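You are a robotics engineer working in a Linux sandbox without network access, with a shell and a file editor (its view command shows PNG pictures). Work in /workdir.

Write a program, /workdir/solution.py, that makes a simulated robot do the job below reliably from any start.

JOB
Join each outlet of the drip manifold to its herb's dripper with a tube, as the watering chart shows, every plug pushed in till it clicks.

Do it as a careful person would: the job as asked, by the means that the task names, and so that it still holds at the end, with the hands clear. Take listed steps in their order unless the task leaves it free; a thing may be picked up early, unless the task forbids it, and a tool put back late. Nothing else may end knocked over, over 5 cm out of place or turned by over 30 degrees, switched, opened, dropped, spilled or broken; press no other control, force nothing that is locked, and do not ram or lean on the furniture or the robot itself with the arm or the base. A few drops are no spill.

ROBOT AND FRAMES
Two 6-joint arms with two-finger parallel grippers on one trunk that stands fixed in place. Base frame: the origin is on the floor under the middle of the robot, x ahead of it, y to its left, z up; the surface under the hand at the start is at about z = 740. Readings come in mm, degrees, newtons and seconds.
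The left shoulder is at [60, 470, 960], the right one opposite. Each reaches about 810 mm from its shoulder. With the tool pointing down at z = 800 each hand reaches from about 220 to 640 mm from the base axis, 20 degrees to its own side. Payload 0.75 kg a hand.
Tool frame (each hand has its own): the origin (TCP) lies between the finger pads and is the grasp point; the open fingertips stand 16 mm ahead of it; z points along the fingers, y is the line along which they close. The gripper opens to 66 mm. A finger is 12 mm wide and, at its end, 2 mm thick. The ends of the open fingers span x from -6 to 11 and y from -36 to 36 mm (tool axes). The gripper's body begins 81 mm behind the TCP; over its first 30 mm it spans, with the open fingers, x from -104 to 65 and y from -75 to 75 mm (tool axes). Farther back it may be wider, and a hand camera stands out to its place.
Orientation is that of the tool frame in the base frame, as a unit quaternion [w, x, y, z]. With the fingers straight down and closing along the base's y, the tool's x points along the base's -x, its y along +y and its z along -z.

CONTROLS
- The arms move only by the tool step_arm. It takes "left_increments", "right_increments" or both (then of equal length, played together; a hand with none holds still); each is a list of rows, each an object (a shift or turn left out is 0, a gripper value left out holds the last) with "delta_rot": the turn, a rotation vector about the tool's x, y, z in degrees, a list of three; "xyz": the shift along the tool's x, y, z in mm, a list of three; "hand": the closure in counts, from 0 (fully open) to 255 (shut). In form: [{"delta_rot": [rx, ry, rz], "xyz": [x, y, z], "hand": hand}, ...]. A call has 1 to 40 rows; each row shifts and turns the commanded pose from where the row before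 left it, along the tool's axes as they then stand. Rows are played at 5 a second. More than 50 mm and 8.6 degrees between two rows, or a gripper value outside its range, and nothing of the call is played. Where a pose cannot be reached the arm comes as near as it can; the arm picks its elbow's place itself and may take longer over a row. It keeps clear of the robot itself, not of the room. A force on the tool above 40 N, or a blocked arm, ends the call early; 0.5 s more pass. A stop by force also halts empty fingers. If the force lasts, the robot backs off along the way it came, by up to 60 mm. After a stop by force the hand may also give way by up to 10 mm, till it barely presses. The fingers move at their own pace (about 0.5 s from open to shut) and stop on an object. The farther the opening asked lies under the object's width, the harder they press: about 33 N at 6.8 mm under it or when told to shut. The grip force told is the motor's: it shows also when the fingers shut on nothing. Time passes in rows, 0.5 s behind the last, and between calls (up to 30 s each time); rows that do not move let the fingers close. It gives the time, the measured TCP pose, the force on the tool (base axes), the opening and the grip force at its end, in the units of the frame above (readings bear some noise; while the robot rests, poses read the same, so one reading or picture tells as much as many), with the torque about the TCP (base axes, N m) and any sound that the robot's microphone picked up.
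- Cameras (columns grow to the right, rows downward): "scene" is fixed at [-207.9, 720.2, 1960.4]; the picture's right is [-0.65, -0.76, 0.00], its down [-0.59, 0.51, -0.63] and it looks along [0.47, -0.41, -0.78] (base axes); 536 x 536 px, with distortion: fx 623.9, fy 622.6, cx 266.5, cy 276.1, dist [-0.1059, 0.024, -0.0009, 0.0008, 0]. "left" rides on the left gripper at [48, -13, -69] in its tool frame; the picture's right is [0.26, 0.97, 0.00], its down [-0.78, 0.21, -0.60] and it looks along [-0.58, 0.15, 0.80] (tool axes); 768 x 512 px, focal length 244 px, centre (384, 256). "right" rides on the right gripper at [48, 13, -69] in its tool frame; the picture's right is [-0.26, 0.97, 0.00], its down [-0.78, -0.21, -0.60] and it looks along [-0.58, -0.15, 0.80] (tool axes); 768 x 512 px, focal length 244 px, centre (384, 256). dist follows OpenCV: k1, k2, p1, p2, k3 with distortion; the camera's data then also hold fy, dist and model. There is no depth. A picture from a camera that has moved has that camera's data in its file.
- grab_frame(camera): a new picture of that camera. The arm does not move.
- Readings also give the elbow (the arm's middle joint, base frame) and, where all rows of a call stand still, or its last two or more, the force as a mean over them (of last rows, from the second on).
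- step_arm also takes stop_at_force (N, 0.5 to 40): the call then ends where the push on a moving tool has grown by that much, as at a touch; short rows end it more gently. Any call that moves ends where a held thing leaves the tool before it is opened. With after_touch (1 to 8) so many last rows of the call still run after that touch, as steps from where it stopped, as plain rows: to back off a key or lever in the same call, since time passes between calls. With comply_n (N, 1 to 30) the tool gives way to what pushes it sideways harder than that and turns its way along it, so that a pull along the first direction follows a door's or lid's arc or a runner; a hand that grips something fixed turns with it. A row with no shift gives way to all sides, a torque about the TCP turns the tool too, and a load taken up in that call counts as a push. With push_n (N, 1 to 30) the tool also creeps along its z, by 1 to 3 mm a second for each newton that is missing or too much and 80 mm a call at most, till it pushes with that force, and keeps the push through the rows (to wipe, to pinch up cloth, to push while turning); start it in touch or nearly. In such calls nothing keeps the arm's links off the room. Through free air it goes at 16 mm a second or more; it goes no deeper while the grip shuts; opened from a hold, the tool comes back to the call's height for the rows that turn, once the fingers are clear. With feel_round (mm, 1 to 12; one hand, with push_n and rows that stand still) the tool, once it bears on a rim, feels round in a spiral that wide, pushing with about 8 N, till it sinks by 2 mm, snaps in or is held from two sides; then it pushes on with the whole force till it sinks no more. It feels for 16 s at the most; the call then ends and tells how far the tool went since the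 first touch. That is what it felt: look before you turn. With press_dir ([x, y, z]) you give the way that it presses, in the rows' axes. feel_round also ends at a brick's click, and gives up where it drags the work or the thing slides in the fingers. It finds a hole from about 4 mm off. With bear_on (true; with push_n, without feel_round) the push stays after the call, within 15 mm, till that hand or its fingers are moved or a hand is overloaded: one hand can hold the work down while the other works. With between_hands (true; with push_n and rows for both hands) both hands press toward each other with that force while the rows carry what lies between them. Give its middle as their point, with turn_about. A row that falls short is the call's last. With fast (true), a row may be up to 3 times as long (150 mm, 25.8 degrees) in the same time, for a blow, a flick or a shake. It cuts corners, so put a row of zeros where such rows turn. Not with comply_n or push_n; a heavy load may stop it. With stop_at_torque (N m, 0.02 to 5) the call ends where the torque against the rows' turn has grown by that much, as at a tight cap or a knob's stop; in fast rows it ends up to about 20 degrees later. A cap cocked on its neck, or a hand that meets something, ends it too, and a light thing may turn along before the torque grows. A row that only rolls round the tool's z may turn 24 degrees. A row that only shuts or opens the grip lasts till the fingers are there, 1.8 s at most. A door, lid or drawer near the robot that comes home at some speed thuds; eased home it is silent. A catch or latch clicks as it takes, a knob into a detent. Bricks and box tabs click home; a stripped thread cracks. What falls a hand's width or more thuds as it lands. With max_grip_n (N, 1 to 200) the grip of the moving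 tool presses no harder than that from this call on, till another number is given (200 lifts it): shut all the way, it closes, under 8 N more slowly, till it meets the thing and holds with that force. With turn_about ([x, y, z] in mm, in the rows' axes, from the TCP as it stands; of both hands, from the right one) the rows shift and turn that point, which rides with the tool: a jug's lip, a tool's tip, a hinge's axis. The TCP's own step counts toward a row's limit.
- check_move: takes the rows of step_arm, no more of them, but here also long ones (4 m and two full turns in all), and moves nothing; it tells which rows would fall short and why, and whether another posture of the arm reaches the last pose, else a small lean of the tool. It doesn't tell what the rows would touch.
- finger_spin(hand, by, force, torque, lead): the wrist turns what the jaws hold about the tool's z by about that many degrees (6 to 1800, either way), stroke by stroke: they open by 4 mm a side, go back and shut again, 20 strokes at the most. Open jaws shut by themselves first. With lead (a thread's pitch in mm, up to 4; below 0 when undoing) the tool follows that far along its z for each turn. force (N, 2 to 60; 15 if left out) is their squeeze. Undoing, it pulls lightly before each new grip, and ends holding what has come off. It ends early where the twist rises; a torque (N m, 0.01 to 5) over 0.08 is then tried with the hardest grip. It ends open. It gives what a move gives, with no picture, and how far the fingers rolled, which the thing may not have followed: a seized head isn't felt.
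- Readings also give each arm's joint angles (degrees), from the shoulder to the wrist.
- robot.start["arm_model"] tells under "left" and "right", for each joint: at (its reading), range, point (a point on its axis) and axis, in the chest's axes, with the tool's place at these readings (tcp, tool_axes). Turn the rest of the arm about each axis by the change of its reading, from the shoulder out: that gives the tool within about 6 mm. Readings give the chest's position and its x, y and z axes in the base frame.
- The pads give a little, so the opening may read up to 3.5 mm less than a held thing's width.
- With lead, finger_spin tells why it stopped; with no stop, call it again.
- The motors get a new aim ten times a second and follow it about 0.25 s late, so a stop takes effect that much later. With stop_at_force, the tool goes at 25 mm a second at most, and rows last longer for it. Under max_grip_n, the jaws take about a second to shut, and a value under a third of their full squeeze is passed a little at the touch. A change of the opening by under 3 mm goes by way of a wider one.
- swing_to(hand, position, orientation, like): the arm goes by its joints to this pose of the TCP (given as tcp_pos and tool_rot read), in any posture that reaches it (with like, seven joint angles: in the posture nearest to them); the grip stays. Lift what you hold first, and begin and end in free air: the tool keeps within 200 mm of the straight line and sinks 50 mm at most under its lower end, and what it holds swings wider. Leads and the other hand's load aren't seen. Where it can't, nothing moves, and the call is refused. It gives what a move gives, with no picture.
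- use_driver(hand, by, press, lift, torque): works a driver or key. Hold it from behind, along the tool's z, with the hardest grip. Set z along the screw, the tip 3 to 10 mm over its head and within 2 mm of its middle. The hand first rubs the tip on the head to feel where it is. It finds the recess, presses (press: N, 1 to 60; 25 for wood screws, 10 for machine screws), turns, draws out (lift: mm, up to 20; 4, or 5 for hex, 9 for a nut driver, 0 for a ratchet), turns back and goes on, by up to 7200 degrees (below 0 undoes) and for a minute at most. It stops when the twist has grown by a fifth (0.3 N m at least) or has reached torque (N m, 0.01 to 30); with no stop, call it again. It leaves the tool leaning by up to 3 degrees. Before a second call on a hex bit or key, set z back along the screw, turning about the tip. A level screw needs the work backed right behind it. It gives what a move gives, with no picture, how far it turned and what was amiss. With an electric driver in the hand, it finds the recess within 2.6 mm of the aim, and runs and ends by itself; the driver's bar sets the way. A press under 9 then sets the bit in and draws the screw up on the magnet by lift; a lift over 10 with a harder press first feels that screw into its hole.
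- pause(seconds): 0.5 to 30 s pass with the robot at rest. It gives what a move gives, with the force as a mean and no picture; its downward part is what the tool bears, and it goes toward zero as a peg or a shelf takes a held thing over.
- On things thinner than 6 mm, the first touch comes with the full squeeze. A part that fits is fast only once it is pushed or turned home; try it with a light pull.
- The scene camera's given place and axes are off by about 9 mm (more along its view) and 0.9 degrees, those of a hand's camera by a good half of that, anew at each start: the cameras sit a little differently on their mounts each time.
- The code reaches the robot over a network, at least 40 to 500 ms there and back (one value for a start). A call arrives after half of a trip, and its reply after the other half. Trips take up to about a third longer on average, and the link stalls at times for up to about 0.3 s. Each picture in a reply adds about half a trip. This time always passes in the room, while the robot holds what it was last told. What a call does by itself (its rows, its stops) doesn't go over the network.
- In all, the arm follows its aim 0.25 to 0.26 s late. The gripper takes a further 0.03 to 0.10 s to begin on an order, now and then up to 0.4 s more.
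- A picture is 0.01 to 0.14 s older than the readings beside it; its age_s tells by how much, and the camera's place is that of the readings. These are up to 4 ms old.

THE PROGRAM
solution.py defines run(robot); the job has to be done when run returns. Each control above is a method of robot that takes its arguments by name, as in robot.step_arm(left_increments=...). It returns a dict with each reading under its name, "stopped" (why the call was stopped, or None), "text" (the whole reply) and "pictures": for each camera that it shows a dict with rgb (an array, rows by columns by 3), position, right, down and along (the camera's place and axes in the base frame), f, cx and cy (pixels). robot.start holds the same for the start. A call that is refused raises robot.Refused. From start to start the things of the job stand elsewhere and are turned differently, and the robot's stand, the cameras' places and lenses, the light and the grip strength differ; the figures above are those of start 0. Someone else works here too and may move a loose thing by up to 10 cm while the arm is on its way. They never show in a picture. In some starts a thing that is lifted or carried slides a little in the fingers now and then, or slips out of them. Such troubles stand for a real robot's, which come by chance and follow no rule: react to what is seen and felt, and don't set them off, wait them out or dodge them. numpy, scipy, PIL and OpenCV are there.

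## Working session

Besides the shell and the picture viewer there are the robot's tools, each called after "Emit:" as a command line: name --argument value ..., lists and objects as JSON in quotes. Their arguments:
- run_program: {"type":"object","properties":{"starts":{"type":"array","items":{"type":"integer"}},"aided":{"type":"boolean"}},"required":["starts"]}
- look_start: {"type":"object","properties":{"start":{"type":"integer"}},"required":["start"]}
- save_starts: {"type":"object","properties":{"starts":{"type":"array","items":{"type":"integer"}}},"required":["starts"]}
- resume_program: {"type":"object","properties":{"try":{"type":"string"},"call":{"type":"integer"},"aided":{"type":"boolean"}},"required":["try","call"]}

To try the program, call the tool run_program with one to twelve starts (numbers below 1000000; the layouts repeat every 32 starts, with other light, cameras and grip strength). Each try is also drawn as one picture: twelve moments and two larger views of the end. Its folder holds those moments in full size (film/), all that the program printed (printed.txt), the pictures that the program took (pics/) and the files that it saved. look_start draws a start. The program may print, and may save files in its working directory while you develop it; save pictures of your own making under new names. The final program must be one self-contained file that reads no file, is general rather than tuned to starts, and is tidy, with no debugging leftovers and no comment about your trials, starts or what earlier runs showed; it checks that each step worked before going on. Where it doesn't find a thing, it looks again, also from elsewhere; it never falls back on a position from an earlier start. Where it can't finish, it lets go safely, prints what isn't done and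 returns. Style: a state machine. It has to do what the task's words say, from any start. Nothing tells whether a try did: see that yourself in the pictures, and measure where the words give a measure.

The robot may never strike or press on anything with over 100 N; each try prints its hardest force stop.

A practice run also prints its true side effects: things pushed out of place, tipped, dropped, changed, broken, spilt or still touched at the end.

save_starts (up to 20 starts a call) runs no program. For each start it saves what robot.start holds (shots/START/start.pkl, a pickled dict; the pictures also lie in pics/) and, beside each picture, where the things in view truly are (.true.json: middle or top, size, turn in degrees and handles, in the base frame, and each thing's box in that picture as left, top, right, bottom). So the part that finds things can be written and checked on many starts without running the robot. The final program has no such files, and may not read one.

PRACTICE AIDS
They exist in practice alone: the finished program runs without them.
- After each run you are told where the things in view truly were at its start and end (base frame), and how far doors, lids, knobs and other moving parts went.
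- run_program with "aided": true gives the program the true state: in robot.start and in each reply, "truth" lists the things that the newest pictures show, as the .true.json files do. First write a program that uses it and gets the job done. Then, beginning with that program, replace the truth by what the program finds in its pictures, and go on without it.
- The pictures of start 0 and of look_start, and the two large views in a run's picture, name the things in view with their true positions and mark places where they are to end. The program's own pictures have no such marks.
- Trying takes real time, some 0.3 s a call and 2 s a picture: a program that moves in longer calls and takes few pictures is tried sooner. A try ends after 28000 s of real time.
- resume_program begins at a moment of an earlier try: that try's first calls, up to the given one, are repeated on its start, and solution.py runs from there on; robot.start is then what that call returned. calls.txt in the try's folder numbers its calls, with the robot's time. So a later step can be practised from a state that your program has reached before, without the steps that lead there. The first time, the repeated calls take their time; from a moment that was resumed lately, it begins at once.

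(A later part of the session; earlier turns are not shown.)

Emit:
run_program --starts '[122,94,95,108,107,96,97,100,105,106,109,113]' --aided true

```text
start 122: the program ran to its end; ended at 807 s after 505 calls; force stops 0; side effects: none; picture: runs/040_start122/film.png
truly, at the start (base frame, mm): drip tube middle [470.0, 274.0, 743.0]; tube plug middle [391.0, 242.0, 747.0], turned -94.0 degrees; tube plug middle [388.0, 205.0, 747.0], turned -94.0 degrees; drip tube middle [458.0, 408.0, 743.0]; tube plug middle [355.0, 443.0, 747.0], turned -99.0 degrees; tube plug middle [349.0, 406.0, 747.0], turned -99.0 degrees; drip tube middle [640.0, 448.0, 743.0]; tube plug middle [565.0, 527.0, 747.0], turned -126.0 degrees; tube plug middle [543.0, 497.0, 747.0], turned -126.0 degrees; drip tube middle [456.0, -207.0, 743.0]; tube plug middle [347.0, -222.0, 747.0], turned -69.0 degrees; tube plug middle [361.0, -257.0, 747.0], turned -69.0 degrees; drip tube middle [539.0, -280.0, 743.0]; tube plug middle [431.0, -265.0, 747.0], turned -88.0 degrees; tube plug middle [432.0, -303.0, 747.0], turned -88.0 degrees; drip tube middle [630.0, -330.0, 743.0]
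truly, at the end (base frame, mm): drip tube middle [483.0, -56.0, 902.0]; tube plug middle [521.0, -122.0, 830.0], turned 136.0 degrees; tube plug middle [401.0, -12.0, 800.0], turned 90.0 degrees; drip tube middle [461.0, -44.0, 908.0]; tube plug middle [516.0, 22.0, 830.0], turned 103.0 degrees; tube plug middle [397.0, -46.0, 800.0], turned -103.0 degrees; drip tube middle [454.0, -1.0, 913.0]; tube plug middle [519.0, -49.0, 830.0], turned 103.0 degrees; tube plug middle [406.0, 55.0, 800.0], turned -100.0 degrees; drip tube middle [447.0, 126.0, 911.0]; tube plug middle [514.0, 95.0, 830.0], turned -143.0 degrees; tube plug middle [412.0, 123.0, 800.0], turned -109.0 degrees; drip tube middle [449.0, 88.0, 910.0]; tube plug middle [403.0, 21.0, 800.0], turned 103.0 degrees; tube plug middle [512.0, 166.0, 830.0], turned 37.0 degrees; drip tube middle [452.0, 157.0, 911.0]
[52] TAKE: the plug hangs too near the manifold
[127] TAKE: the plug hangs too near the manifold
[209] TAKE: the plug hangs too near the manifold
taken [0, 1, 2, 3, 4, 5] [0, 1, 2, 3, 4, 5] calls 505 pics 141 t 807 real 1899

start 94: the program ran to its end; ended at 1544 s after 852 calls; force stops 0; side effects: none; picture: runs/040_start94/film.png
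truly, at the start (base frame, mm): drip tube middle [454.0, 420.0, 743.0]; tube plug middle [353.0, 374.0, 747.0], turned -56.0 degrees; tube plug middle [380.0, 340.0, 747.0], turned -55.0 degrees; drip tube middle [363.0, 441.0, 745.0]; tube plug middle [460.0, 494.0, 748.0], turned -70.0 degrees; tube plug middle [466.0, 469.0, 748.0], turned -63.0 degrees; drip tube middle [517.0, 497.0, 745.0]; tube plug middle [438.0, 567.0, 749.0], turned 41.0 degrees; tube plug middle [426.0, 550.0, 747.0], turned 67.0 degrees; drip tube middle [588.0, -194.0, 749.0]; tube plug middle [487.0, -198.0, 747.0], turned -56.0 degrees; tube plug middle [508.0, -230.0, 747.0], turned -56.0 degrees; drip tube middle [447.0, -218.0, 743.0]; tube plug middle [379.0, -130.0, 747.0], turned -125.0 degrees; tube plug middle [358.0, -161.0, 747.0], turned -125.0 degrees; drip tube middle [482.0, -382.0, 743.0]
truly, at the end (base frame, mm): drip tube middle [461.0, 48.0, 909.0]; tube plug middle [421.0, -6.0, 801.0], turned -91.0 degrees; tube plug middle [519.0, 62.0, 830.0], turned -19.0 degrees; drip tube middle [471.0, 57.0, 915.0]; tube plug middle [517.0, -9.0, 830.0], turned 154.0 degrees; tube plug middle [417.0, 94.0, 801.0], turned 94.0 degrees; drip tube middle [477.0, -1.0, 911.0]; tube plug middle [419.0, 27.0, 800.0], turned -118.0 degrees; tube plug middle [515.0, -82.0, 830.0], turned -29.0 degrees; drip tube middle [475.0, 180.0, 900.0]; tube plug middle [524.0, 278.0, 830.0], turned -141.0 degrees; tube plug middle [414.0, 129.0, 800.0], turned -31.0 degrees; drip tube middle [479.0, 198.0, 867.0]; tube plug middle [414.0, 163.0, 800.0], turned 103.0 degrees; tube plug middle [521.0, 135.0, 830.0], turned 83.0 degrees; drip tube middle [437.0, 141.0, 858.0]
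[86] INSERT: the plug has not clicked
[102] INSERT: the plug has not clicked
[207] TAKE: no hanging plug is found
[221] TAKE: no hanging plug is found
[235] TAKE: no hanging plug is found
[249] TAKE: no hanging plug is found
[344] INSERT: the plug has not clicked
[405] INSERT: the plug has not clicked
[408] INSERT: the plug does not get to its dripper as it sits in the left ha
[525] INSERT: the plug has not clicked
[530] INSERT: the plug does not get to its dripper as it sits in the left ha
[603] INSERT: the plug has not clicked
[607] INSERT: the plug does not get to its outlet as it sits in the left han
[610] TAKE: the right hand does not get at the hanging plug
[613] TAKE: the right hand does not get at the hanging plug
[632] heard pop
[656] TAKE: the fingers have not shut on the tube
[681] TAKE: the fingers have not shut on the tube
[696] TAKE: the right hand does not get at the hanging plug
taken [0, 1, 2, 3, 4, 5] [0, 1, 2, 3, 4, 5] calls 852 pics 214 t 1544 real 3777

start 95: the program ran to its end; ended at 848 s after 557 calls; force stops 0; side effects: none; picture: runs/040_start95/film.png
truly, at the start (base frame, mm): drip tube middle [476.0, 365.0, 745.0]; tube plug middle [377.0, 316.0, 747.0], turned -55.0 degrees; tube plug middle [398.0, 292.0, 747.0], turned -58.0 degrees; drip tube middle [468.0, 418.0, 745.0]; tube plug middle [366.0, 453.0, 747.0], turned -98.0 degrees; tube plug middle [359.0, 414.0, 747.0], turned -98.0 degrees; drip tube middle [557.0, 499.0, 743.0]; tube plug middle [448.0, 498.0, 747.0], turned -79.0 degrees; tube plug middle [455.0, 460.0, 747.0], turned -79.0 degrees; drip tube middle [585.0, -145.0, 743.0]; tube plug middle [485.0, -101.0, 747.0], turned -104.0 degrees; tube plug middle [476.0, -138.0, 747.0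], turned -103.0 degrees; drip tube middle [662.0, -230.0, 748.0]; tube plug middle [571.0, -178.0, 747.0], turned 54.0 degrees; tube plug middle [555.0, -227.0, 747.0], turned 92.0 degrees; drip tube middle [645.0, -278.0, 744.0]
truly, at the end (base frame, mm): drip tube middle [520.0, 232.0, 909.0]; tube plug middle [494.0, 159.0, 800.0], turned 171.0 degrees; tube plug middle [580.0, 305.0, 830.0], turned 20.0 degrees; drip tube middle [539.0, 72.0, 914.0]; tube plug middle [596.0, 19.0, 830.0], turned 136.0 degrees; tube plug middle [490.0, 125.0, 800.0], turned -104.0 degrees; drip tube middle [554.0, 23.0, 910.0]; tube plug middle [483.0, 57.0, 800.0], turned -101.0 degrees; tube plug middle [600.0, -53.0, 830.0], turned -17.0 degrees; drip tube middle [522.0, 64.0, 914.0]; tube plug middle [592.0, 90.0, 830.0], turned -140.0 degrees; tube plug middle [480.0, 23.0, 800.0], turned -103.0 degrees; drip tube middle [533.0, 146.0, 910.0]; tube plug middle [486.0, 91.0, 801.0], turned 108.0 degrees; tube plug middle [584.0, 234.0, 830.0], turned 43.0 degrees; drip tube middle [532.0, 207.0, 907.0]
[27] SURVEY: the right camera has seen too few sockets
taken [0, 1, 2, 3, 4, 5] [0, 1, 2, 3, 4, 5] calls 557 pics 154 t 848 real 2094

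start 108: the program ran to its end; ended at 666 s after 469 calls; force stops 0; side effects: none; picture: runs/040_start108/film.png
truly, at the start (base frame, mm): drip tube middle [530.0, 350.0, 744.0]; tube plug middle [444.0, 293.0, 747.0], turned -58.0 degrees; tube plug middle [464.0, 261.0, 747.0], turned -57.0 degrees; drip tube middle [442.0, 370.0, 743.0]; tube plug middle [339.0, 404.0, 747.0], turned -98.0 degrees; tube plug middle [334.0, 366.0, 747.0], turned -98.0 degrees; drip tube middle [503.0, 487.0, 743.0]; tube plug middle [408.0, 541.0, 747.0], turned -109.0 degrees; tube plug middle [395.0, 505.0, 747.0], turned -109.0 degrees; drip tube middle [592.0, -177.0, 743.0]; tube plug middle [483.0, -196.0, 747.0], turned -59.0 degrees; tube plug middle [502.0, -229.0, 747.0], turned -59.0 degrees; drip tube middle [413.0, -235.0, 744.0]; tube plug middle [305.0, -209.0, 747.0], turned -72.0 degrees; tube plug middle [317.0, -245.0, 747.0], turned -72.0 degrees; drip tube middle [445.0, -309.0, 743.0]
truly, at the end (base frame, mm): drip tube middle [491.0, -21.0, 911.0]; tube plug middle [444.0, 24.0, 800.0], turned -81.0 degrees; tube plug middle [549.0, -104.0, 830.0], turned -16.0 degrees; drip tube middle [484.0, 31.0, 913.0]; tube plug middle [444.0, -9.0, 800.0], turned -88.0 degrees; tube plug middle [540.0, 39.0, 830.0], turned -16.0 degrees; drip tube middle [483.0, 25.0, 911.0]; tube plug middle [444.0, 92.0, 800.0], turned -98.0 degrees; drip tube middle [475.0, 176.0, 913.0]; tube plug middle [526.0, 254.0, 830.0], turned -143.0 degrees; tube plug middle [444.0, 126.0, 800.0], turned -83.0 degrees; drip tube middle [461.0, 145.0, 908.0]; tube plug middle [535.0, 111.0, 830.0], turned -150.0 degrees; tube plug middle [443.0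, 160.0, 800.0], turned -134.0 degrees; drip tube middle [469.0, 119.0, 911.0]; tube plug middle [444.0, 58.0, 800.0], turned 137.0 degrees
taken [0, 1, 2, 3, 4, 5] [0, 1, 2, 3, 4, 5] calls 469 pics 124 t 666 real 1606

start 107: the program ran to its end; ended at 1194 s after 621 calls; force stops 0; side effects: none; picture: runs/040_start107/film.png
truly, at the start (base frame, mm): drip tube middle [488.0, 293.0, 743.0]; tube plug middle [422.0, 286.0, 747.0], turned -127.0 degrees; tube plug middle [399.0, 256.0, 747.0], turned -127.0 degrees; drip tube middle [441.0, 411.0, 743.0]; tube plug middle [332.0, 403.0, 747.0], turned -75.0 degrees; tube plug middle [342.0, 366.0, 747.0], turned -75.0 degrees; drip tube middle [594.0, 543.0, 743.0]; tube plug middle [488.0, 521.0, 747.0], turned -68.0 degrees; drip tube middle [401.0, -116.0, 743.0]; tube plug middle [300.0, -76.0, 747.0], turned -102.0 degrees; tube plug middle [292.0, -113.0, 747.0], turned -102.0 degrees; drip tube middle [504.0, -252.0, 743.0]; tube plug middle [396.0, -238.0, 747.0], turned -87.0 degrees; tube plug middle [398.0, -276.0, 747.0], turned -87.0 degrees; drip tube middle [423.0, -393.0, 743.0]; tube plug middle [324.0, -348.0, 747.0], turned -104.0 degrees
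truly, at the end (base frame, mm): drip tube middle [413.0, -51.0, 843.0]; tube plug middle [395.0, 35.0, 800.0], turned -17.0 degrees; tube plug middle [514.0, -103.0, 831.0], turned 13.0 degrees; drip tube middle [449.0, 30.0, 914.0]; tube plug middle [392.0, 2.0, 800.0], turned -91.0 degrees; tube plug middle [520.0, 40.0, 830.0], turned -14.0 degrees; drip tube middle [476.0, 55.0, 909.0]; tube plug middle [405.0, 102.0, 800.0], turned -105.0 degrees; tube plug middle [518.0, -32.0, 830.0], turned -18.0 degrees; drip tube middle [454.0, 195.0, 911.0]; tube plug middle [410.0, 136.0, 800.0], turned 124.0 degrees; tube plug middle [530.0, 256.0, 830.0], turned 32.0 degrees; drip tube middle [453.0, 127.0, 911.0]; tube plug middle [400.0, 69.0, 800.0], turned 95.0 degrees; tube plug middle [527.0, 184.0, 830.0], turned 29.0 degrees; drip tube middle [462.0, 168.0, 909.0]
[205] TAKE: the hanging plug is not seen
[264] INSERT: the plug has not clicked
[268] INSERT: the plug does not get to its outlet as it sits in the left han
[271] TAKE: the right hand does not get at the hanging plug
[281] heard thud
[291] heard pop
[306] TAKE: the hanging plug is not seen
[334] TAKE: the plug does not come between the fingers
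taken [0, 1, 2, 3, 4, 5] [0, 1, 2, 3, 4, 5] calls 621 pics 173 t 1193 real 2738

start 96: the program ran to its end; ended at 700 s after 495 calls; force stops 0; side effects: none; picture: runs/040_start96/film.png
truly, at the start (base frame, mm): drip tube middle [558.0, 322.0, 743.0]; tube plug middle [476.0, 317.0, 747.0], turned -117.0 degrees; tube plug middle [459.0, 283.0, 747.0], turned -117.0 degrees; drip tube middle [441.0, 471.0, 743.0]; tube plug middle [332.0, 452.0, 747.0], turned -57.0 degrees; tube plug middle [352.0, 420.0, 747.0], turned -57.0 degrees; drip tube middle [617.0, 572.0, 743.0]; tube plug middle [512.0, 543.0, 747.0], turned -64.0 degrees; tube plug middle [528.0, 509.0, 747.0], turned -64.0 degrees; drip tube middle [470.0, -190.0, 743.0]; tube plug middle [391.0, -111.0, 747.0], turned -124.0 degrees; tube plug middle [362.0, -163.0, 747.0], turned -116.0 degrees; drip tube middle [465.0, -244.0, 745.0]; tube plug middle [357.0, -236.0, 747.0], turned -85.0 degrees; tube plug middle [359.0, -277.0, 747.0], turned -80.0 degrees; drip tube middle [426.0, -341.0, 743.0]
truly, at the end (base frame, mm): drip tube middle [495.0, -7.0, 891.0]; tube plug middle [438.0, 16.0, 800.0], turned -44.0 degrees; tube plug middle [540.0, -102.0, 830.0], turned 27.0 degrees; drip tube middle [491.0, 12.0, 914.0]; tube plug middle [438.0, -16.0, 801.0], turned -110.0 degrees; tube plug middle [545.0, 41.0, 830.0], turned -41.0 degrees; drip tube middle [502.0, 48.0, 912.0]; tube plug middle [437.0, 85.0, 800.0], turned -87.0 degrees; tube plug middle [543.0, -30.0, 830.0], turned -15.0 degrees; drip tube middle [482.0, 188.0, 911.0]; tube plug middle [553.0, 257.0, 830.0], turned -147.0 degrees; tube plug middle [436.0, 119.0, 800.0], turned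 -85.0 degrees; drip tube middle [484.0, 160.0, 908.0]; tube plug middle [548.0, 114.0, 830.0], turned -146.0 degrees; tube plug middle [436.0, 153.0, 800.0], turned -104.0 degrees; drip tube middle [484.0, 116.0, 912.0]
taken [0, 1, 2, 3, 4, 5] [0, 1, 2, 3, 4, 5] calls 495 pics 139 t 700 real 1739

start 97: the program ran to its end; ended at 884 s after 558 calls; force stops 0; side effects: none; picture: runs/040_start97/film.png
truly, at the start (base frame, mm): drip tube middle [489.0, 326.0, 743.0]; tube plug middle [384.0, 302.0, 747.0], turned -71.0 degrees; tube plug middle [397.0, 266.0, 747.0], turned -71.0 degrees; drip tube middle [486.0, 434.0, 743.0]; tube plug middle [381.0, 418.0, 747.0], turned -74.0 degrees; tube plug middle [383.0, 402.0, 747.0], turned -80.0 degrees; drip tube middle [516.0, 513.0, 745.0]; tube plug middle [420.0, 553.0, 749.0], turned 58.0 degrees; tube plug middle [411.0, 538.0, 747.0], turned 82.0 degrees; drip tube middle [595.0, -209.0, 757.0]; tube plug middle [511.0, -197.0, 747.0], turned -114.0 degrees; tube plug middle [496.0, -232.0, 747.0], turned -115.0 degrees; drip tube middle [419.0, -228.0, 743.0]; tube plug middle [345.0, -148.0, 747.0], turned -127.0 degrees; tube plug middle [323.0, -178.0, 747.0], turned -127.0 degrees; drip tube middle [602.0, -337.0, 743.0]
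truly, at the end (base frame, mm): drip tube middle [467.0, 89.0, 838.0]; tube plug middle [414.0, 6.0, 800.0], turned -25.0 degrees; tube plug middle [535.0, 58.0, 830.0], turned -21.0 degrees; drip tube middle [513.0, 78.0, 899.0]; tube plug middle [433.0, 106.0, 800.0], turned -111.0 degrees; tube plug middle [533.0, -14.0, 830.0], turned -39.0 degrees; drip tube middle [507.0, 11.0, 894.0]; tube plug middle [420.0, 40.0, 800.0], turned -141.0 degrees; tube plug middle [530.0, -86.0, 830.0], turned -31.0 degrees; drip tube middle [470.0, 204.0, 896.0]; tube plug middle [542.0, 273.0, 830.0], turned -153.0 degrees; tube plug middle [439.0, 140.0, 800.0], turned 35.0 degrees; drip tube middle [477.0, 132.0, 911.0]; tube plug middle [426.0, 73.0, 800.0], turned 97.0 degrees; tube plug middle [540.0, 202.0, 830.0], turned 28.0 degrees; drip tube middle [483.0, 174.0, 911.0]
[88] INSERT: the plug does not get to its outlet as it sits in the left han
[482] INSERT: the plug does not get to its dripper as it sits in the left ha
taken [0, 1, 2, 3, 4, 5] [0, 1, 2, 3, 4, 5] calls 558 pics 155 t 884 real 2197

start 100: the program ran to its end; ended at 796 s after 508 calls; force stops 0; side effects: none; picture: runs/040_start100/film.png
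truly, at the start (base frame, mm): drip tube middle [534.0, 413.0, 743.0]; tube plug middle [436.0, 361.0, 747.0], turned -54.0 degrees; tube plug middle [457.0, 343.0, 747.0], turned -61.0 degrees; drip tube middle [436.0, 393.0, 745.0]; tube plug middle [335.0, 385.0, 747.0], turned -90.0 degrees; tube plug middle [335.0, 347.0, 747.0], turned -92.0 degrees; drip tube middle [510.0, 464.0, 746.0]; tube plug middle [409.0, 500.0, 747.0], turned -98.0 degrees; tube plug middle [400.0, 462.0, 747.0], turned -97.0 degrees; drip tube middle [424.0, -46.0, 743.0]; tube plug middle [316.0, -27.0, 747.0], turned -89.0 degrees; tube plug middle [317.0, -65.0, 747.0], turned -89.0 degrees; drip tube middle [506.0, -133.0, 743.0]; tube plug middle [395.0, -131.0, 747.0], turned -71.0 degrees; tube plug middle [407.0, -167.0, 747.0], turned -71.0 degrees; drip tube middle [475.0, -287.0, 743.0]
truly, at the end (base frame, mm): drip tube middle [495.0, 15.0, 910.0]; tube plug middle [431.0, 46.0, 800.0], turned -102.0 degrees; tube plug middle [534.0, -64.0, 830.0], turned -36.0 degrees; drip tube middle [479.0, 53.0, 913.0]; tube plug middle [528.0, 80.0, 830.0], turned 150.0 degrees; tube plug middle [432.0, 13.0, 800.0], turned -100.0 degrees; drip tube middle [482.0, 66.0, 914.0]; tube plug middle [531.0, 8.0, 830.0], turned 133.0 degrees; tube plug middle [432.0, 114.0, 800.0], turned -95.0 degrees; drip tube middle [468.0, 216.0, 913.0]; tube plug middle [520.0, 295.0, 830.0], turned -140.0 degrees; tube plug middle [432.0, 148.0, 800.0], turned -77.0 degrees; drip tube middle [470.0, 140.0, 912.0]; tube plug middle [523.0, 223.0, 831.0], turned -143.0 degrees; tube plug middle [432.0, 80.0, 800.0], turned -96.0 degrees; drip tube middle [468.0, 198.0, 906.0]
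[49] TAKE: the plug hangs too near the manifold
[315] INSERT: the plug does not get to its outlet as it sits in the left han
taken [0, 1, 2, 3, 4, 5] [0, 1, 2, 3, 4, 5] calls 508 pics 141 t 796 real 1924

start 105: the program ran to its end; ended at 711 s after 479 calls; force stops 0; side effects: none; picture: runs/040_start105/film.png
truly, at the start (base frame, mm): drip tube middle [541.0, 264.0, 778.0]; tube plug middle [454.0, 307.0, 747.0], turned -106.0 degrees; tube plug middle [444.0, 270.0, 747.0], turned -106.0 degrees; drip tube middle [679.0, 385.0, 743.0]; tube plug middle [599.0, 459.0, 747.0], turned -123.0 degrees; tube plug middle [579.0, 427.0, 747.0], turned -123.0 degrees; drip tube middle [478.0, 424.0, 743.0]; tube plug middle [374.0, 457.0, 747.0], turned -97.0 degrees; tube plug middle [369.0, 420.0, 747.0], turned -97.0 degrees; drip tube middle [463.0, -136.0, 743.0]; tube plug middle [365.0, -110.0, 747.0], turned -57.0 degrees; tube plug middle [385.0, -141.0, 747.0], turned -57.0 degrees; drip tube middle [449.0, -300.0, 743.0]; tube plug middle [343.0, -273.0, 747.0], turned -94.0 degrees; tube plug middle [340.0, -310.0, 747.0], turned -94.0 degrees; drip tube middle [550.0, -403.0, 743.0]
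truly, at the end (base frame, mm): drip tube middle [551.0, 45.0, 890.0]; tube plug middle [560.0, -50.0, 831.0], turned 154.0 degrees; tube plug middle [468.0, 92.0, 800.0], turned 54.0 degrees; drip tube middle [524.0, -28.0, 908.0]; tube plug middle [458.0, 24.0, 800.0], turned -110.0 degrees; tube plug middle [554.0, -121.0, 831.0], turned -10.0 degrees; drip tube middle [506.0, -18.0, 915.0]; tube plug middle [566.0, 22.0, 830.0], turned 127.0 degrees; tube plug middle [452.0, -9.0, 800.0], turned -104.0 degrees; drip tube middle [501.0, 208.0, 900.0]; tube plug middle [473.0, 125.0, 800.0], turned 111.0 degrees; drip tube middle [524.0, 156.0, 908.0]; tube plug middle [572.0, 95.0, 830.0], turned -148.0 degrees; tube plug middle [477.0, 159.0, 800.0], turned -111.0 degrees; drip tube middle [513.0, 110.0, 914.0]; tube plug middle [578.0, 166.0, 830.0], turned -147.0 degrees
taken [0, 1, 2, 3, 4, 5] [0, 1, 2, 3, 4, 5] calls 479 pics 128 t 711 real 1734

start 106: the program ran to its end; ended at 1159 s after 813 calls; force stops 0; side effects: none; picture: runs/040_start106/film.png
truly, at the start (base frame, mm): drip tube middle [524.0, 364.0, 743.0]; tube plug middle [420.0, 332.0, 747.0], turned -63.0 degrees; tube plug middle [437.0, 299.0, 747.0], turned -63.0 degrees; drip tube middle [426.0, 368.0, 743.0]; tube plug middle [323.0, 336.0, 747.0], turned -67.0 degrees; tube plug middle [338.0, 301.0, 747.0], turned -67.0 degrees; drip tube middle [535.0, 536.0, 743.0]; tube plug middle [426.0, 535.0, 747.0], turned -79.0 degrees; tube plug middle [433.0, 498.0, 747.0], turned -79.0 degrees; drip tube middle [481.0, -259.0, 748.0]; tube plug middle [452.0, -161.0, 749.0], turned 3.0 degrees; tube plug middle [430.0, -165.0, 747.0], turned 35.0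 degrees; drip tube middle [414.0, -231.0, 751.0]; tube plug middle [311.0, -246.0, 748.0], turned 90.0 degrees; tube plug middle [312.0, -263.0, 747.0], turned 114.0 degrees; drip tube middle [425.0, -360.0, 743.0]
truly, at the end (base frame, mm): drip tube middle [461.0, -14.0, 912.0]; tube plug middle [398.0, 39.0, 800.0], turned -97.0 degrees; tube plug middle [522.0, -95.0, 830.0], turned -13.0 degrees; drip tube middle [444.0, 18.0, 895.0]; tube plug middle [522.0, -23.0, 830.0], turned 121.0 degrees; tube plug middle [409.0, 106.0, 800.0], turned -104.0 degrees; drip tube middle [455.0, 32.0, 913.0]; tube plug middle [393.0, 5.0, 800.0], turned -91.0 degrees; tube plug middle [522.0, 49.0, 830.0], turned -23.0 degrees; drip tube middle [460.0, 129.0, 912.0]; tube plug middle [404.0, 72.0, 800.0], turned 106.0 degrees; tube plug middle [522.0, 193.0, 830.0], turned 32.0 degrees; drip tube middle [471.0, 180.0, 910.0]; tube plug middle [415.0, 139.0, 800.0], turned 104.0 degrees; tube plug middle [522.0, 264.0, 830.0], turned 47.0 degrees; drip tube middle [459.0, 170.0, 913.0]
[109] TAKE: the plug hangs too near the manifold
[327] heard thud
[336] TAKE: no hanging plug is found
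[350] TAKE: no hanging plug is found
[364] TAKE: no hanging plug is found
[378] TAKE: no hanging plug is found
[494] TAKE: no hanging plug is found
[508] TAKE: no hanging plug is found
[522] TAKE: no hanging plug is found
[536] TAKE: no hanging plug is found
[574] TAKE: the hanging plug is not seen
[587] TAKE: the plug hangs too near the manifold
[601] TAKE: no hanging plug is found
[615] TAKE: no hanging plug is found
[655] TAKE: the hanging plug is not seen
[669] TAKE: no hanging plug is found
[683] TAKE: no hanging plug is found
[697] TAKE: no hanging plug is found
taken [0, 1, 2, 3, 4, 5] [0, 1, 2, 3, 4, 5] calls 813 pics 219 t 1159 real 2617

start 109: the program ran to its end; ended at 731 s after 492 calls; force stops 0; side effects: none; picture: runs/040_start109/film.png
truly, at the start (base frame, mm): drip tube middle [549.0, 307.0, 743.0]; tube plug middle [462.0, 342.0, 747.0], turned -128.0 degrees; tube plug middle [438.0, 312.0, 747.0], turned -128.0 degrees; drip tube middle [452.0, 365.0, 743.0]; tube plug middle [358.0, 398.0, 747.0], turned -118.0 degrees; tube plug middle [341.0, 365.0, 747.0], turned -118.0 degrees; drip tube middle [439.0, 554.0, 743.0]; tube plug middle [331.0, 540.0, 747.0], turned -72.0 degrees; tube plug middle [343.0, 504.0, 747.0], turned -73.0 degrees; drip tube middle [466.0, -202.0, 743.0]; tube plug middle [357.0, -195.0, 747.0], turned -84.0 degrees; tube plug middle [361.0, -232.0, 747.0], turned -84.0 degrees; drip tube middle [602.0, -283.0, 743.0]; tube plug middle [498.0, -253.0, 747.0], turned -96.0 degrees; drip tube middle [476.0, -346.0, 743.0]; tube plug middle [377.0, -300.0, 747.0], turned -105.0 degrees
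truly, at the end (base frame, mm): drip tube middle [507.0, -15.0, 895.0]; tube plug middle [448.0, 6.0, 800.0], turned -53.0 degrees; tube plug middle [536.0, -117.0, 831.0], turned 15.0 degrees; drip tube middle [499.0, -5.0, 918.0]; tube plug middle [532.0, 26.0, 830.0], turned 170.0 degrees; tube plug middle [453.0, -28.0, 800.0], turned -84.0 degrees; drip tube middle [512.0, 43.0, 903.0]; tube plug middle [438.0, 73.0, 800.0], turned -91.0 degrees; tube plug middle [534.0, -45.0, 830.0], turned -18.0 degrees; drip tube middle [468.0, 147.0, 909.0]; tube plug middle [430.0, 141.0, 800.0], turned 101.0 degrees; tube plug middle [530.0, 98.0, 830.0], turned 29.0 degrees; drip tube middle [469.0, 172.0, 912.0]; tube plug middle [526.0, 242.0, 830.0], turned -144.0 degrees; tube plug middle [434.0, 107.0, 800.0], turned -75.0 degrees; drip tube middle [475.0, 101.0, 912.0]
[136] INSERT: the plug has not clicked
taken [0, 1, 2, 3, 4, 5] [0, 1, 2, 3, 4, 5] calls 492 pics 133 t 731 real 1761

start 113: the program ran to its end; ended at 728 s after 476 calls; force stops 0; side effects: none; picture: runs/040_start113/film.png
truly, at the start (base frame, mm): drip tube middle [466.0, 291.0, 743.0]; tube plug middle [359.0, 312.0, 747.0], turned -91.0 degrees; tube plug middle [359.0, 274.0, 747.0], turned -91.0 degrees; drip tube middle [497.0, 412.0, 743.0]; tube plug middle [410.0, 478.0, 747.0], turned -118.0 degrees; tube plug middle [392.0, 444.0, 747.0], turned -118.0 degrees; drip tube middle [483.0, 581.0, 743.0]; tube plug middle [381.0, 620.0, 747.0], turned -101.0 degrees; tube plug middle [374.0, 583.0, 747.0], turned -101.0 degrees; drip tube middle [551.0, -129.0, 743.0]; tube plug middle [444.0, -128.0, 747.0], turned -77.0 degrees; tube plug middle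 [447.0, -165.0, 747.0], turned -81.0 degrees; drip tube middle [452.0, -133.0, 745.0]; tube plug middle [346.0, -110.0, 747.0], turned -91.0 degrees; tube plug middle [344.0, -156.0, 747.0], turned -87.0 degrees; drip tube middle [450.0, -350.0, 743.0]
truly, at the end (base frame, mm): drip tube middle [553.0, 103.0, 911.0]; tube plug middle [493.0, 161.0, 800.0], turned -95.0 degrees; tube plug middle [603.0, 31.0, 830.0], turned -19.0 degrees; drip tube middle [565.0, 46.0, 910.0]; tube plug middle [496.0, 93.0, 800.0], turned -86.0 degrees; tube plug middle [610.0, -41.0, 831.0], turned -19.0 degrees; drip tube middle [531.0, 248.0, 915.0]; tube plug middle [576.0, 317.0, 830.0], turned -146.0 degrees; tube plug middle [492.0, 195.0, 800.0], turned -47.0 degrees; drip tube middle [536.0, 180.0, 915.0]; tube plug middle [583.0, 245.0, 830.0], turned -146.0 degrees; tube plug middle [495.0, 127.0, 800.0], turned -85.0 degrees; drip tube middle [531.0, 99.0, 911.0]; tube plug middle [597.0, 102.0, 830.0], turned -140.0 degrees; tube plug middle [498.0, 59.0, 800.0], turned -95.0 degrees; drip tube middle [535.0, 226.0, 911.0]
taken [0, 1, 2, 3, 4, 5] [0, 1, 2, 3, 4, 5] calls 476 pics 128 t 728 real 1786
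```

```bash
cd /workdir; cat runs/040_start*/out.txt | grep '^!!' | cut -c1-70 | sort | uniq -c; grep -h match_labels runs/040_start*/out.txt; ls runs/040_start94; cat dev/m4.py; cat dev/t45.py
```

```text
      3 !! INSERT: the plug does not get to its dripper as it sits in the left
      4 !! INSERT: the plug does not get to its outlet as it sits in the left 
      8 !! INSERT: the plug has not clicked
      1 !! SURVEY: the right camera has seen too few sockets
     17 !! TAKE: no hanging plug is found
      2 !! TAKE: the fingers have not shut on the tube
      4 !! TAKE: the hanging plug is not seen
      1 !! TAKE: the plug does not come between the fingers
      6 !! TAKE: the plug hangs too near the manifold
      4 !! TAKE: the right hand does not get at the hanging plug
    match_labels {0: 2, 1: 0, 2: 4, 3: 1, 4: 5, 5: 3}
    match_labels {0: 2, 1: 0, 2: 4, 3: 1, 4: 5, 5: 3}
    match_labels {0: 2, 1: 0, 2: 4, 3: 1, 4: 5, 5: 3}
    match_labels {0: 2, 1: 0, 2: 4, 3: 1, 4: 5, 5: 3}
    match_labels {0: 2, 1: 0, 2: 4, 3: 1, 4: 5, 5: 3}
    match_labels {0: 2, 1: 0, 2: 4, 3: 1, 4: 5, 5: 3}
    match_labels {0: 2, 1: 0, 2: 4, 3: 1, 4: 5, 5: 3}
    match_labels {0: 2, 1: 0, 2: 4, 3: 1, 4: 5, 5: 3}
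    match_labels {0: 2, 1: 0, 2: 4, 3: 1, 4: 5, 5: 3}
    match_labels {0: 2, 1: 0, 2: 4, 3: 1, 4: 5, 5: 3}
    match_labels {0: 2, 1: 0, 2: 4, 3: 1, 4: 5, 5: 3}
    match_labels {0: 2, 1: 0, 2: 4, 3: 1, 4: 5, 5: 3}
calls.txt
film
film.png
log.pkl
out.txt
pics
printed.txt
solution.py
import cv2,sys,numpy as np,glob
# m4.py ncols scale run:ordinal ...
n=int(sys.argv[1]); sc=float(sys.argv[2]); ims=[]
for a in sys.argv[3:]:
    if ':' in a: run,a=a.split(':')
    d=glob.glob(f'/workdir/runs/{run.replace("_","_start")}')[0]
    fs=[f for f in sorted(glob.glob(f'{d}/pics/*.png'),key=lambda f:int(f.split('/')[-1].split('_')[0])) if '/000_' not in f]
    im=cv2.imread(fs[int(a)])[::-1,::-1]
    im=cv2.resize(im,None,fx=sc,fy=sc,interpolation=cv2.INTER_AREA if sc<1 else cv2.INTER_CUBIC)
    cv2.putText(im,f'{run}:{a}',(5,20),0,0.6,(0,255,255),2); ims.append(im)
while len(ims)%n: ims.append(ims[0]*0)
cv2.imwrite('/workdir/dev/m.png',np.vstack([np.hstack(ims[i:i+n]) for i in range(0,len(ims),n)]))
import re,glob,sys,numpy as np,pickle
sys.path.insert(0,'/workdir')
for run in sys.argv[1:]:
  for f in sorted(glob.glob(f'/workdir/runs/{run}_*/out.txt')):
    t=open(f).read(); s=f.split('/')[3][9:]
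    log,states=pickle.load(open(f.replace('out.txt','log.pkl'),'rb'))
    for m in re.finditer(r'MEET (\(.*?\)) (\d)\n== TAKE call (\d+).*?\n(.*?)\n(?=== )',t,re.S):
        body=m[4]; err=re.search(r'!! TAKE: (.*)',body)
        st=states[int(m[3])][1]
        P=re.findall(r'PIC (\d+) (\w+) ?(.*)',body)
        pl=[min((eval(x) for x in re.findall(r'\(.*?\)',p[2])),key=lambda c:c[2],default=None) for p in P]
        g=[a for a in st['arms'].values() if a['load']][0]
        if not err and m[2]=='0': continue
        print(s,m[3],'rep',m[2],'pics',P[0][0] if P else '',g['side'][0],'P' if g['by_plug'] else 'T%d'%g['load'][1]['middle'][0],'h',np.round(st['job'].get('hoist',0)).astype(int),'ox',int(st['rows'][0][0][0]),pl[0] if pl else None,'->',pl[-1] if pl else None,len(P),(err[1][:34] if err else 'OK'))
```

View /workdir/runs/040_start94/film.png

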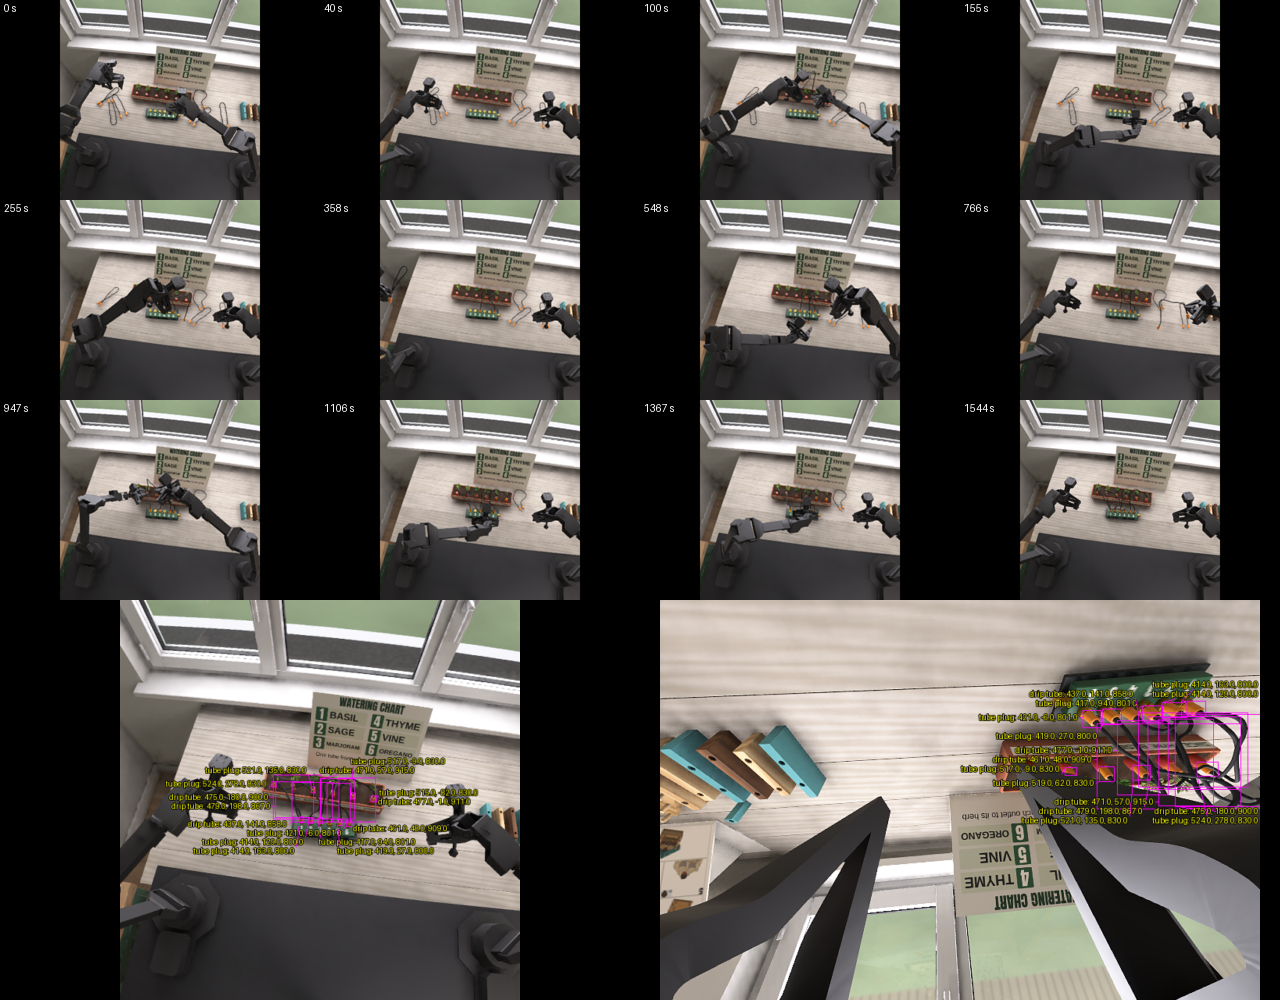

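```bash
cd /workdir/dev; python t45.py 040; grep -n -E '^(==|!!)' ../runs/040_start106/out.txt | sed -n 25,110p | cut -c1-90
```

```text
100 43 rep 0 pics 17 l P h [0 0 0] ox 424 (401, 44, 945, 6) -> (401, 44, 945, 6) 3 the plug hangs too near the manifo
100 54 rep 1 pics 20 l P h [-40   0   0] ox 424 (346, 15, 940, 4) -> (346, 15, 939, 4) 9 OK
106 103 rep 0 pics 32 l P h [0 0 0] ox 406 (374, 17, 939, 11) -> (374, 17, 939, 11) 3 the plug hangs too near the manifo
106 114 rep 1 pics 35 l P h [-40   0   0] ox 406 (318, 5, 931, 11) -> (318, 6, 931, 10) 9 OK
106 327 rep 0 pics 89 r T46 h [0 0 0] ox 406 (266, -96, 1163, 61) -> (266, -96, 1163, 61) 4 no hanging plug is found
106 341 rep 1 pics 93 r T46 h [0 0 0] ox 406 (276, -87, 1150, 42) -> (276, -87, 1150, 42) 4 no hanging plug is found
106 355 rep 2 pics 97 r T46 h [0 0 0] ox 406 (276, -82, 1150, 41) -> (276, -82, 1150, 40) 4 no hanging plug is found
106 369 rep 3 pics 101 r T46 h [0 0 0] ox 406 (285, -81, 1145, 26) -> (286, -80, 1146, 26) 4 no hanging plug is found
106 485 rep 0 pics 131 r P h [0 0 0] ox 406 (316, -65, 1169, 38) -> (316, -65, 1169, 38) 4 no hanging plug is found
106 499 rep 1 pics 135 r P h [0 0 0] ox 406 (313, -59, 1167, 37) -> (313, -59, 1168, 37) 4 no hanging plug is found
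106 513 rep 2 pics 139 r P h [0 0 0] ox 406 (315, -60, 1169, 37) -> (315, -60, 1169, 37) 4 no hanging plug is found
106 527 rep 3 pics 143 r P h [0 0 0] ox 406 (313, -57, 1176, 28) -> (313, -57, 1176, 28) 4 no hanging plug is found
106 563 rep 0 pics 152 r P h [0 0 0] ox 406 (320, -60, 1164, 35) -> (320, -59, 1164, 35) 5 the hanging plug is not seen
106 579 rep 1 pics 157 r P h [0 0 0] ox 406 (319, -56, 1162, 34) -> (319, -56, 1162, 34) 4 the plug hangs too near the manifo
106 592 rep 2 pics 161 r P h [-40   0   0] ox 406 (279, -50, 1161, 35) -> (279, -50, 1161, 35) 4 no hanging plug is found
106 606 rep 3 pics 165 r P h [-40   0   0] ox 406 (273, -49, 1170, 26) -> (273, -48, 1170, 26) 4 no hanging plug is found
106 644 rep 0 pics 174 r P h [0 0 0] ox 406 (315, -68, 1171, 40) -> (315, -68, 1171, 40) 5 the hanging plug is not seen
106 660 rep 1 pics 179 r P h [0 0 0] ox 406 (312, -62, 1169, 40) -> (312, -61, 1169, 40) 4 no hanging plug is found
106 674 rep 2 pics 183 r P h [0 0 0] ox 406 (311, -60, 1169, 39) -> (311, -60, 1169, 39) 4 no hanging plug is found
106 688 rep 3 pics 187 r P h [0 0 0] ox 406 (311, -58, 1175, 31) -> (311, -57, 1175, 31) 4 no hanging plug is found
107 188 rep 0 pics 56 r P h [0 0 0] ox 404 (232, -28, 988, 28) -> (266, -78, 995, 30) 8 the hanging plug is not seen
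107 210 rep 1 pics 64 r P h [0 0 0] ox 404 (233, -54, 975, 28) -> (284, -66, 988, 18) 11 OK
107 295 rep 0 pics 83 r P h [0 0 0] ox 404 (239, -50, 994, 40) -> (239, -50, 994, 40) 5 the hanging plug is not seen
107 311 rep 1 pics 88 r P h [0 0 0] ox 404 (236, -59, 988, 40) -> (281, -87, 1037, 21) 11 the plug does not come between the
107 339 rep 2 pics 99 r P h [0 0 0] ox 404 (258, -30, 946, 31) -> (230, -52, 946, 38) 11 OK
122 42 rep 0 pics 17 l P h [0 0 0] ox 409 (357, 24, 924, 18) -> (363, 7, 921, 14) 5 the plug hangs too near the manifo
122 57 rep 1 pics 22 l P h [-37   0   0] ox 409 (306, -6, 923, 14) -> (304, -3, 920, 14) 9 OK
122 121 rep 0 pics 39 l P h [0 0 0] ox 409 (357, 9, 925, 15) -> (357, 9, 925, 15) 3 the plug hangs too near the manifo
122 132 rep 1 pics 42 l P h [-32   0   0] ox 409 (316, -4, 928, 14) -> (317, -1, 924, 13) 9 OK
122 203 rep 0 pics 60 l P h [0 0 0] ox 409 (374, 61, 922, 21) -> (374, 61, 922, 21) 3 the plug hangs too near the manifo
122 214 rep 1 pics 63 l P h [-40   0   0] ox 409 (332, 39, 918, 21) -> (333, 44, 920, 19) 7 OK
94 198 rep 0 pics 52 l T46 h [0 0 0] ox 425 (294, 110, 1159, 73) -> (294, 110, 1159, 73) 4 no hanging plug is found
94 212 rep 1 pics 56 l T46 h [0 0 0] ox 425 (307, 101, 1151, 54) -> (307, 100, 1151, 54) 4 no hanging plug is found
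94 226 rep 2 pics 60 l T46 h [0 0 0] ox 425 (305, 96, 1146, 43) -> (305, 96, 1146, 42) 4 no hanging plug is found
94 240 rep 3 pics 64 l T46 h [0 0 0] ox 425 (314, 86, 1141, 27) -> (314, 85, 1142, 27) 4 no hanging plug is found
94 415 rep 2 pics 105 r T58 h [0 0 0] ox 425 (313, -21, 911, 6) -> (312, -20, 912, 6) 8 OK
94 537 rep 2 pics 138 r T58 h [0 0 0] ox 425 None -> None 9 OK
94 636 rep 0 pics 161 l P h [0 0 0] ox 420 None -> None 5 the fingers have not shut on the t
94 661 rep 1 pics 166 l P h [0 0 0] ox 420 None -> None 5 the fingers have not shut on the t
94 686 rep 2 pics 171 l P h [0 0 0] ox 420 None -> None 5 the right hand does not get at the
94 701 rep 3 pics 176 l P h [0 0 0] ox 420 None -> None 6 OK
97 489 rep 1 pics 136 r T58 h [0 0 0] ox 428 (303, -24, 960, 6) -> (303, -22, 960, 6) 8 OK
373:== TAKE call 181 outlet 4 real 631
399:== CARRY call 197 outlet 4 real 666
401:== INSERT call 198 outlet 4 real 680
425:== CARRY call 216 outlet 4 real 736
428:== INSERT call 218 outlet 4 real 750
447:== CHOOSE call 230 outlet 4 real 794
448:== FETCH call 230 outlet 0 real 794
471:== PRESENT call 245 outlet 0 real 823
474:== TAKE call 246 outlet 0 real 828
504:== CARRY call 264 outlet 0 real 885
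506:== INSERT call 265 outlet 0 real 901
525:== PRESENT call 278 outlet 0 real 951
527:== TAKE call 279 outlet 0 real 961
553:== CARRY call 295 outlet 0 real 1011
555:== INSERT call 296 outlet 0 real 1026
575:== CHOOSE call 309 outlet 0 real 1095
576:== FETCH call 309 outlet 3 real 1095
603:== PRESENT call 326 outlet 3 real 1130
606:== TAKE call 327 outlet 3 real 1134
620:!! TAKE: no hanging plug is found
621:== RECOVER call 336 outlet 3 real 1162
625:== PRESENT call 339 outlet 3 real 1177
629:== TAKE call 341 outlet 3 real 1185
643:!! TAKE: no hanging plug is found
644:== RECOVER call 350 outlet 3 real 1212
648:== PRESENT call 353 outlet 3 real 1226
652:== TAKE call 355 outlet 3 real 1233
666:!! TAKE: no hanging plug is found
667:== RECOVER call 364 outlet 3 real 1259
671:== PRESENT call 367 outlet 3 real 1273
675:== TAKE call 369 outlet 3 real 1281
689:!! TAKE: no hanging plug is found
690:== RECOVER call 378 outlet 3 real 1306
694:== LET_GO call 381 outlet 3 real 1319
701:== FETCH call 387 outlet 3 real 1342
722:== PRESENT call 400 outlet 3 real 1367
725:== TAKE call 401 outlet 3 real 1370
755:== CARRY call 419 outlet 3 real 1424
757:== INSERT call 420 outlet 3 real 1442
775:== PRESENT call 432 outlet 3 real 1497
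777:== TAKE call 433 outlet 3 real 1511
799:== CARRY call 447 outlet 3 real 1559
801:== INSERT call 448 outlet 3 real 1579
820:== CHOOSE call 460 outlet 3 real 1624
821:== FETCH call 460 outlet 1 real 1624
858:== PRESENT call 484 outlet 1 real 1664
861:== TAKE call 485 outlet 1 real 1668
875:!! TAKE: no hanging plug is found
876:== RECOVER call 494 outlet 1 real 1691
880:== PRESENT call 497 outlet 1 real 1700
884:== TAKE call 499 outlet 1 real 1709
898:!! TAKE: no hanging plug is found
899:== RECOVER call 508 outlet 1 real 1729
903:== PRESENT call 511 outlet 1 real 1739
907:== TAKE call 513 outlet 1 real 1748
921:!! TAKE: no hanging plug is found
922:== RECOVER call 522 outlet 1 real 1767
926:== PRESENT call 525 outlet 1 real 1776
930:== TAKE call 527 outlet 1 real 1784
944:!! TAKE: no hanging plug is found
945:== RECOVER call 536 outlet 1 real 1804
949:== LET_GO call 539 outlet 1 real 1813
956:== FETCH call 545 outlet 1 real 1834
984:== PRESENT call 562 outlet 1 real 1866
987:== TAKE call 563 outlet 1 real 1870
1004:!! TAKE: the hanging plug is not seen
1005:== RECOVER call 574 outlet 1 real 1894
1009:== PRESENT call 577 outlet 1 real 1902
1013:== TAKE call 579 outlet 1 real 1910
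1026:!! TAKE: the plug hangs too near the manifold
1027:== RECOVER call 587 outlet 1 real 1925
1031:== PRESENT call 590 outlet 1 real 1934
1035:== TAKE call 592 outlet 1 real 1942
1049:!! TAKE: no hanging plug is found
1050:== RECOVER call 601 outlet 1 real 1963
1054:== PRESENT call 604 outlet 1 real 1971
1058:== TAKE call 606 outlet 1 real 1979
1072:!! TAKE: no hanging plug is found
1073:== RECOVER call 615 outlet 1 real 1998
1077:== LET_GO call 618 outlet 1 real 2007
1084:== FETCH call 624 outlet 1 real 2030
1114:== PRESENT call 643 outlet 1 real 2065
1117:== TAKE call 644 outlet 1 real 2070
1134:!! TAKE: the hanging plug is not seen
1135:== RECOVER call 655 outlet 1 real 2093
1139:== PRESENT call 658 outlet 1 real 2102
```

```bash
cd /workdir/dev; sed -n '576,606p;821,860p;949,986p;1077,1116p' ../runs/040_start106/out.txt | grep -E 'PIC|best_pick|==|heard|in_hand' | cut -c1-170; python m4.py 3 0.6 040_106:87 88 89 130 131 151 152 173 174 193 196 197
```

```text
== FETCH call 309 outlet 3 real 1095
313 PIC 85 right
    best_pick [ 313.9 -261.1  747. ] [-91 -42   0] q=0.83 -> [ 353.9 -243.   743.1] tail 44.0 open 24.0 cost 3.0 z [   0.    0. -100.]
316 PIC 86 right
    best_pick [ 453.6 -159.5  747.3] [ -9 100   4] q=0.94 -> [ 458.5 -223.2  741.1] tail 64.0 open 14.0 cost 3.7 z [   0.    0. -100.]
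318 PIC 87 right
    best_pick [ 312.6 -244.3  745.8] [-100   -1    1] q=0.94 -> [ 356.5 -243.3  741.3] tail 44.0 open 24.0 cost 2.8 z [   0.    0. -100.]
320 PIC 88 right
    best_pick [ 312.6 -244.4  746.7] [-100   -2    1] q=0.92 -> [ 356.6 -243.9  742.3] tail 44.0 open 24.0 cost 2.8 z [   0.    0. -100.]
== PRESENT call 326 outlet 3 real 1130
327 t=474 r7 [ 294  -65 1192] F=[-3 -5 -5] w=3.9 heard: thud
== TAKE call 327 outlet 3 real 1134
== FETCH call 460 outlet 1 real 1624
464 PIC 125 right
    best_pick none
468 PIC 126 right
    best_pick none
472 PIC 127 right
    best_pick [ 284.7 -222.8  746.9] [-100    0    0] q=0.72 -> [ 288.7 -222.7  746.9] tail 4.0 open 28.0 cost 3.1 z [-42.  -0. -91.]
475 PIC 128 right
    best_pick [ 284.3 -224.3  747.3] [-100    1    1] q=1.00 -> [ 288.3 -224.3  747.3] tail 4.0 open 30.0 cost 2.1 z [-42.   0. -91.]
477 PIC 129 right
    best_pick [ 283.9 -224.5  746.3] [-100    1    0] q=1.00 -> [ 287.9 -224.6  746.3] tail 4.0 open 29.0 cost 2.1 z [-42.   1. -91.]
484 PIC 130 right (319, -232, 1155, 57) (344, -247, 1143, 43)
    plug_in_hand [ 6.8 -0.1 14.3] pitch 67 q=0.78 exp [ 6.6 -0.  14.5] pitch 65 q=1.00
== PRESENT call 484 outlet 1 real 1664
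== LET_GO call 539 outlet 1 real 1813
== FETCH call 545 outlet 1 real 1834
548 PIC 147 right
    best_pick [ 333.4 -224.1  746.8] [-95 -31   1] q=1.00 -> [ 337.2 -222.8  746.8] tail 4.0 open 26.0 cost 2.7 z [-40. -13. -91.]
551 PIC 148 right
    best_pick none
553 PIC 149 right
    best_pick [ 333.5 -224.8  747.5] [-95 -30   2] q=0.94 -> [ 337.3 -223.6  747.5] tail 4.0 open 25.0 cost 3.3 z [-40. -13. -91.]
555 PIC 150 right
    best_pick [ 333.4 -225.   747. ] [-95 -30   1] q=1.00 -> [ 337.2 -223.8  747. ] tail 4.0 open 26.0 cost 2.7 z [-40. -13. -91.]
562 PIC 151 right (324, -229, 1158, 58) (355, -245, 1140, 41)
    plug_in_hand [ 5.4 -0.1 14.6] pitch 67 q=0.75 exp [ 5.5  0.  14.7] pitch 65 q=1.00
== PRESENT call 562 outlet 1 real 1866
== LET_GO call 618 outlet 1 real 2007
== FETCH call 624 outlet 1 real 2030
627 PIC 169 right
    best_pick [ 338.  -229.8  746.8] [-96 -29   0] q=1.00 -> [ 341.8 -228.6  746.8] tail 4.0 open 26.0 cost 2.7 z [-40. -12. -91.]
630 PIC 170 right
    best_pick none
632 PIC 171 right
    best_pick [ 338.2 -230.2  747.2] [-96 -30   1] q=0.92 -> [ 342.  -229.   747.2] tail 4.0 open 25.0 cost 3.4 z [-40. -12. -91.]
634 PIC 172 right
    best_pick [ 337.9 -230.8  747. ] [-96 -30   1] q=1.00 -> [ 341.8 -229.6  747. ] tail 4.0 open 24.0 cost 3.4 z [-40. -12. -91.]
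643 PIC 173 right (321, -236, 1156, 59) (346, -252, 1144, 44)
    plug_in_hand [ 7.5 -0.  14.1] pitch 67 q=0.81 exp [ 7.4  0.  14. ] pitch 66 q=1.00
== PRESENT call 643 outlet 1 real 2065
```

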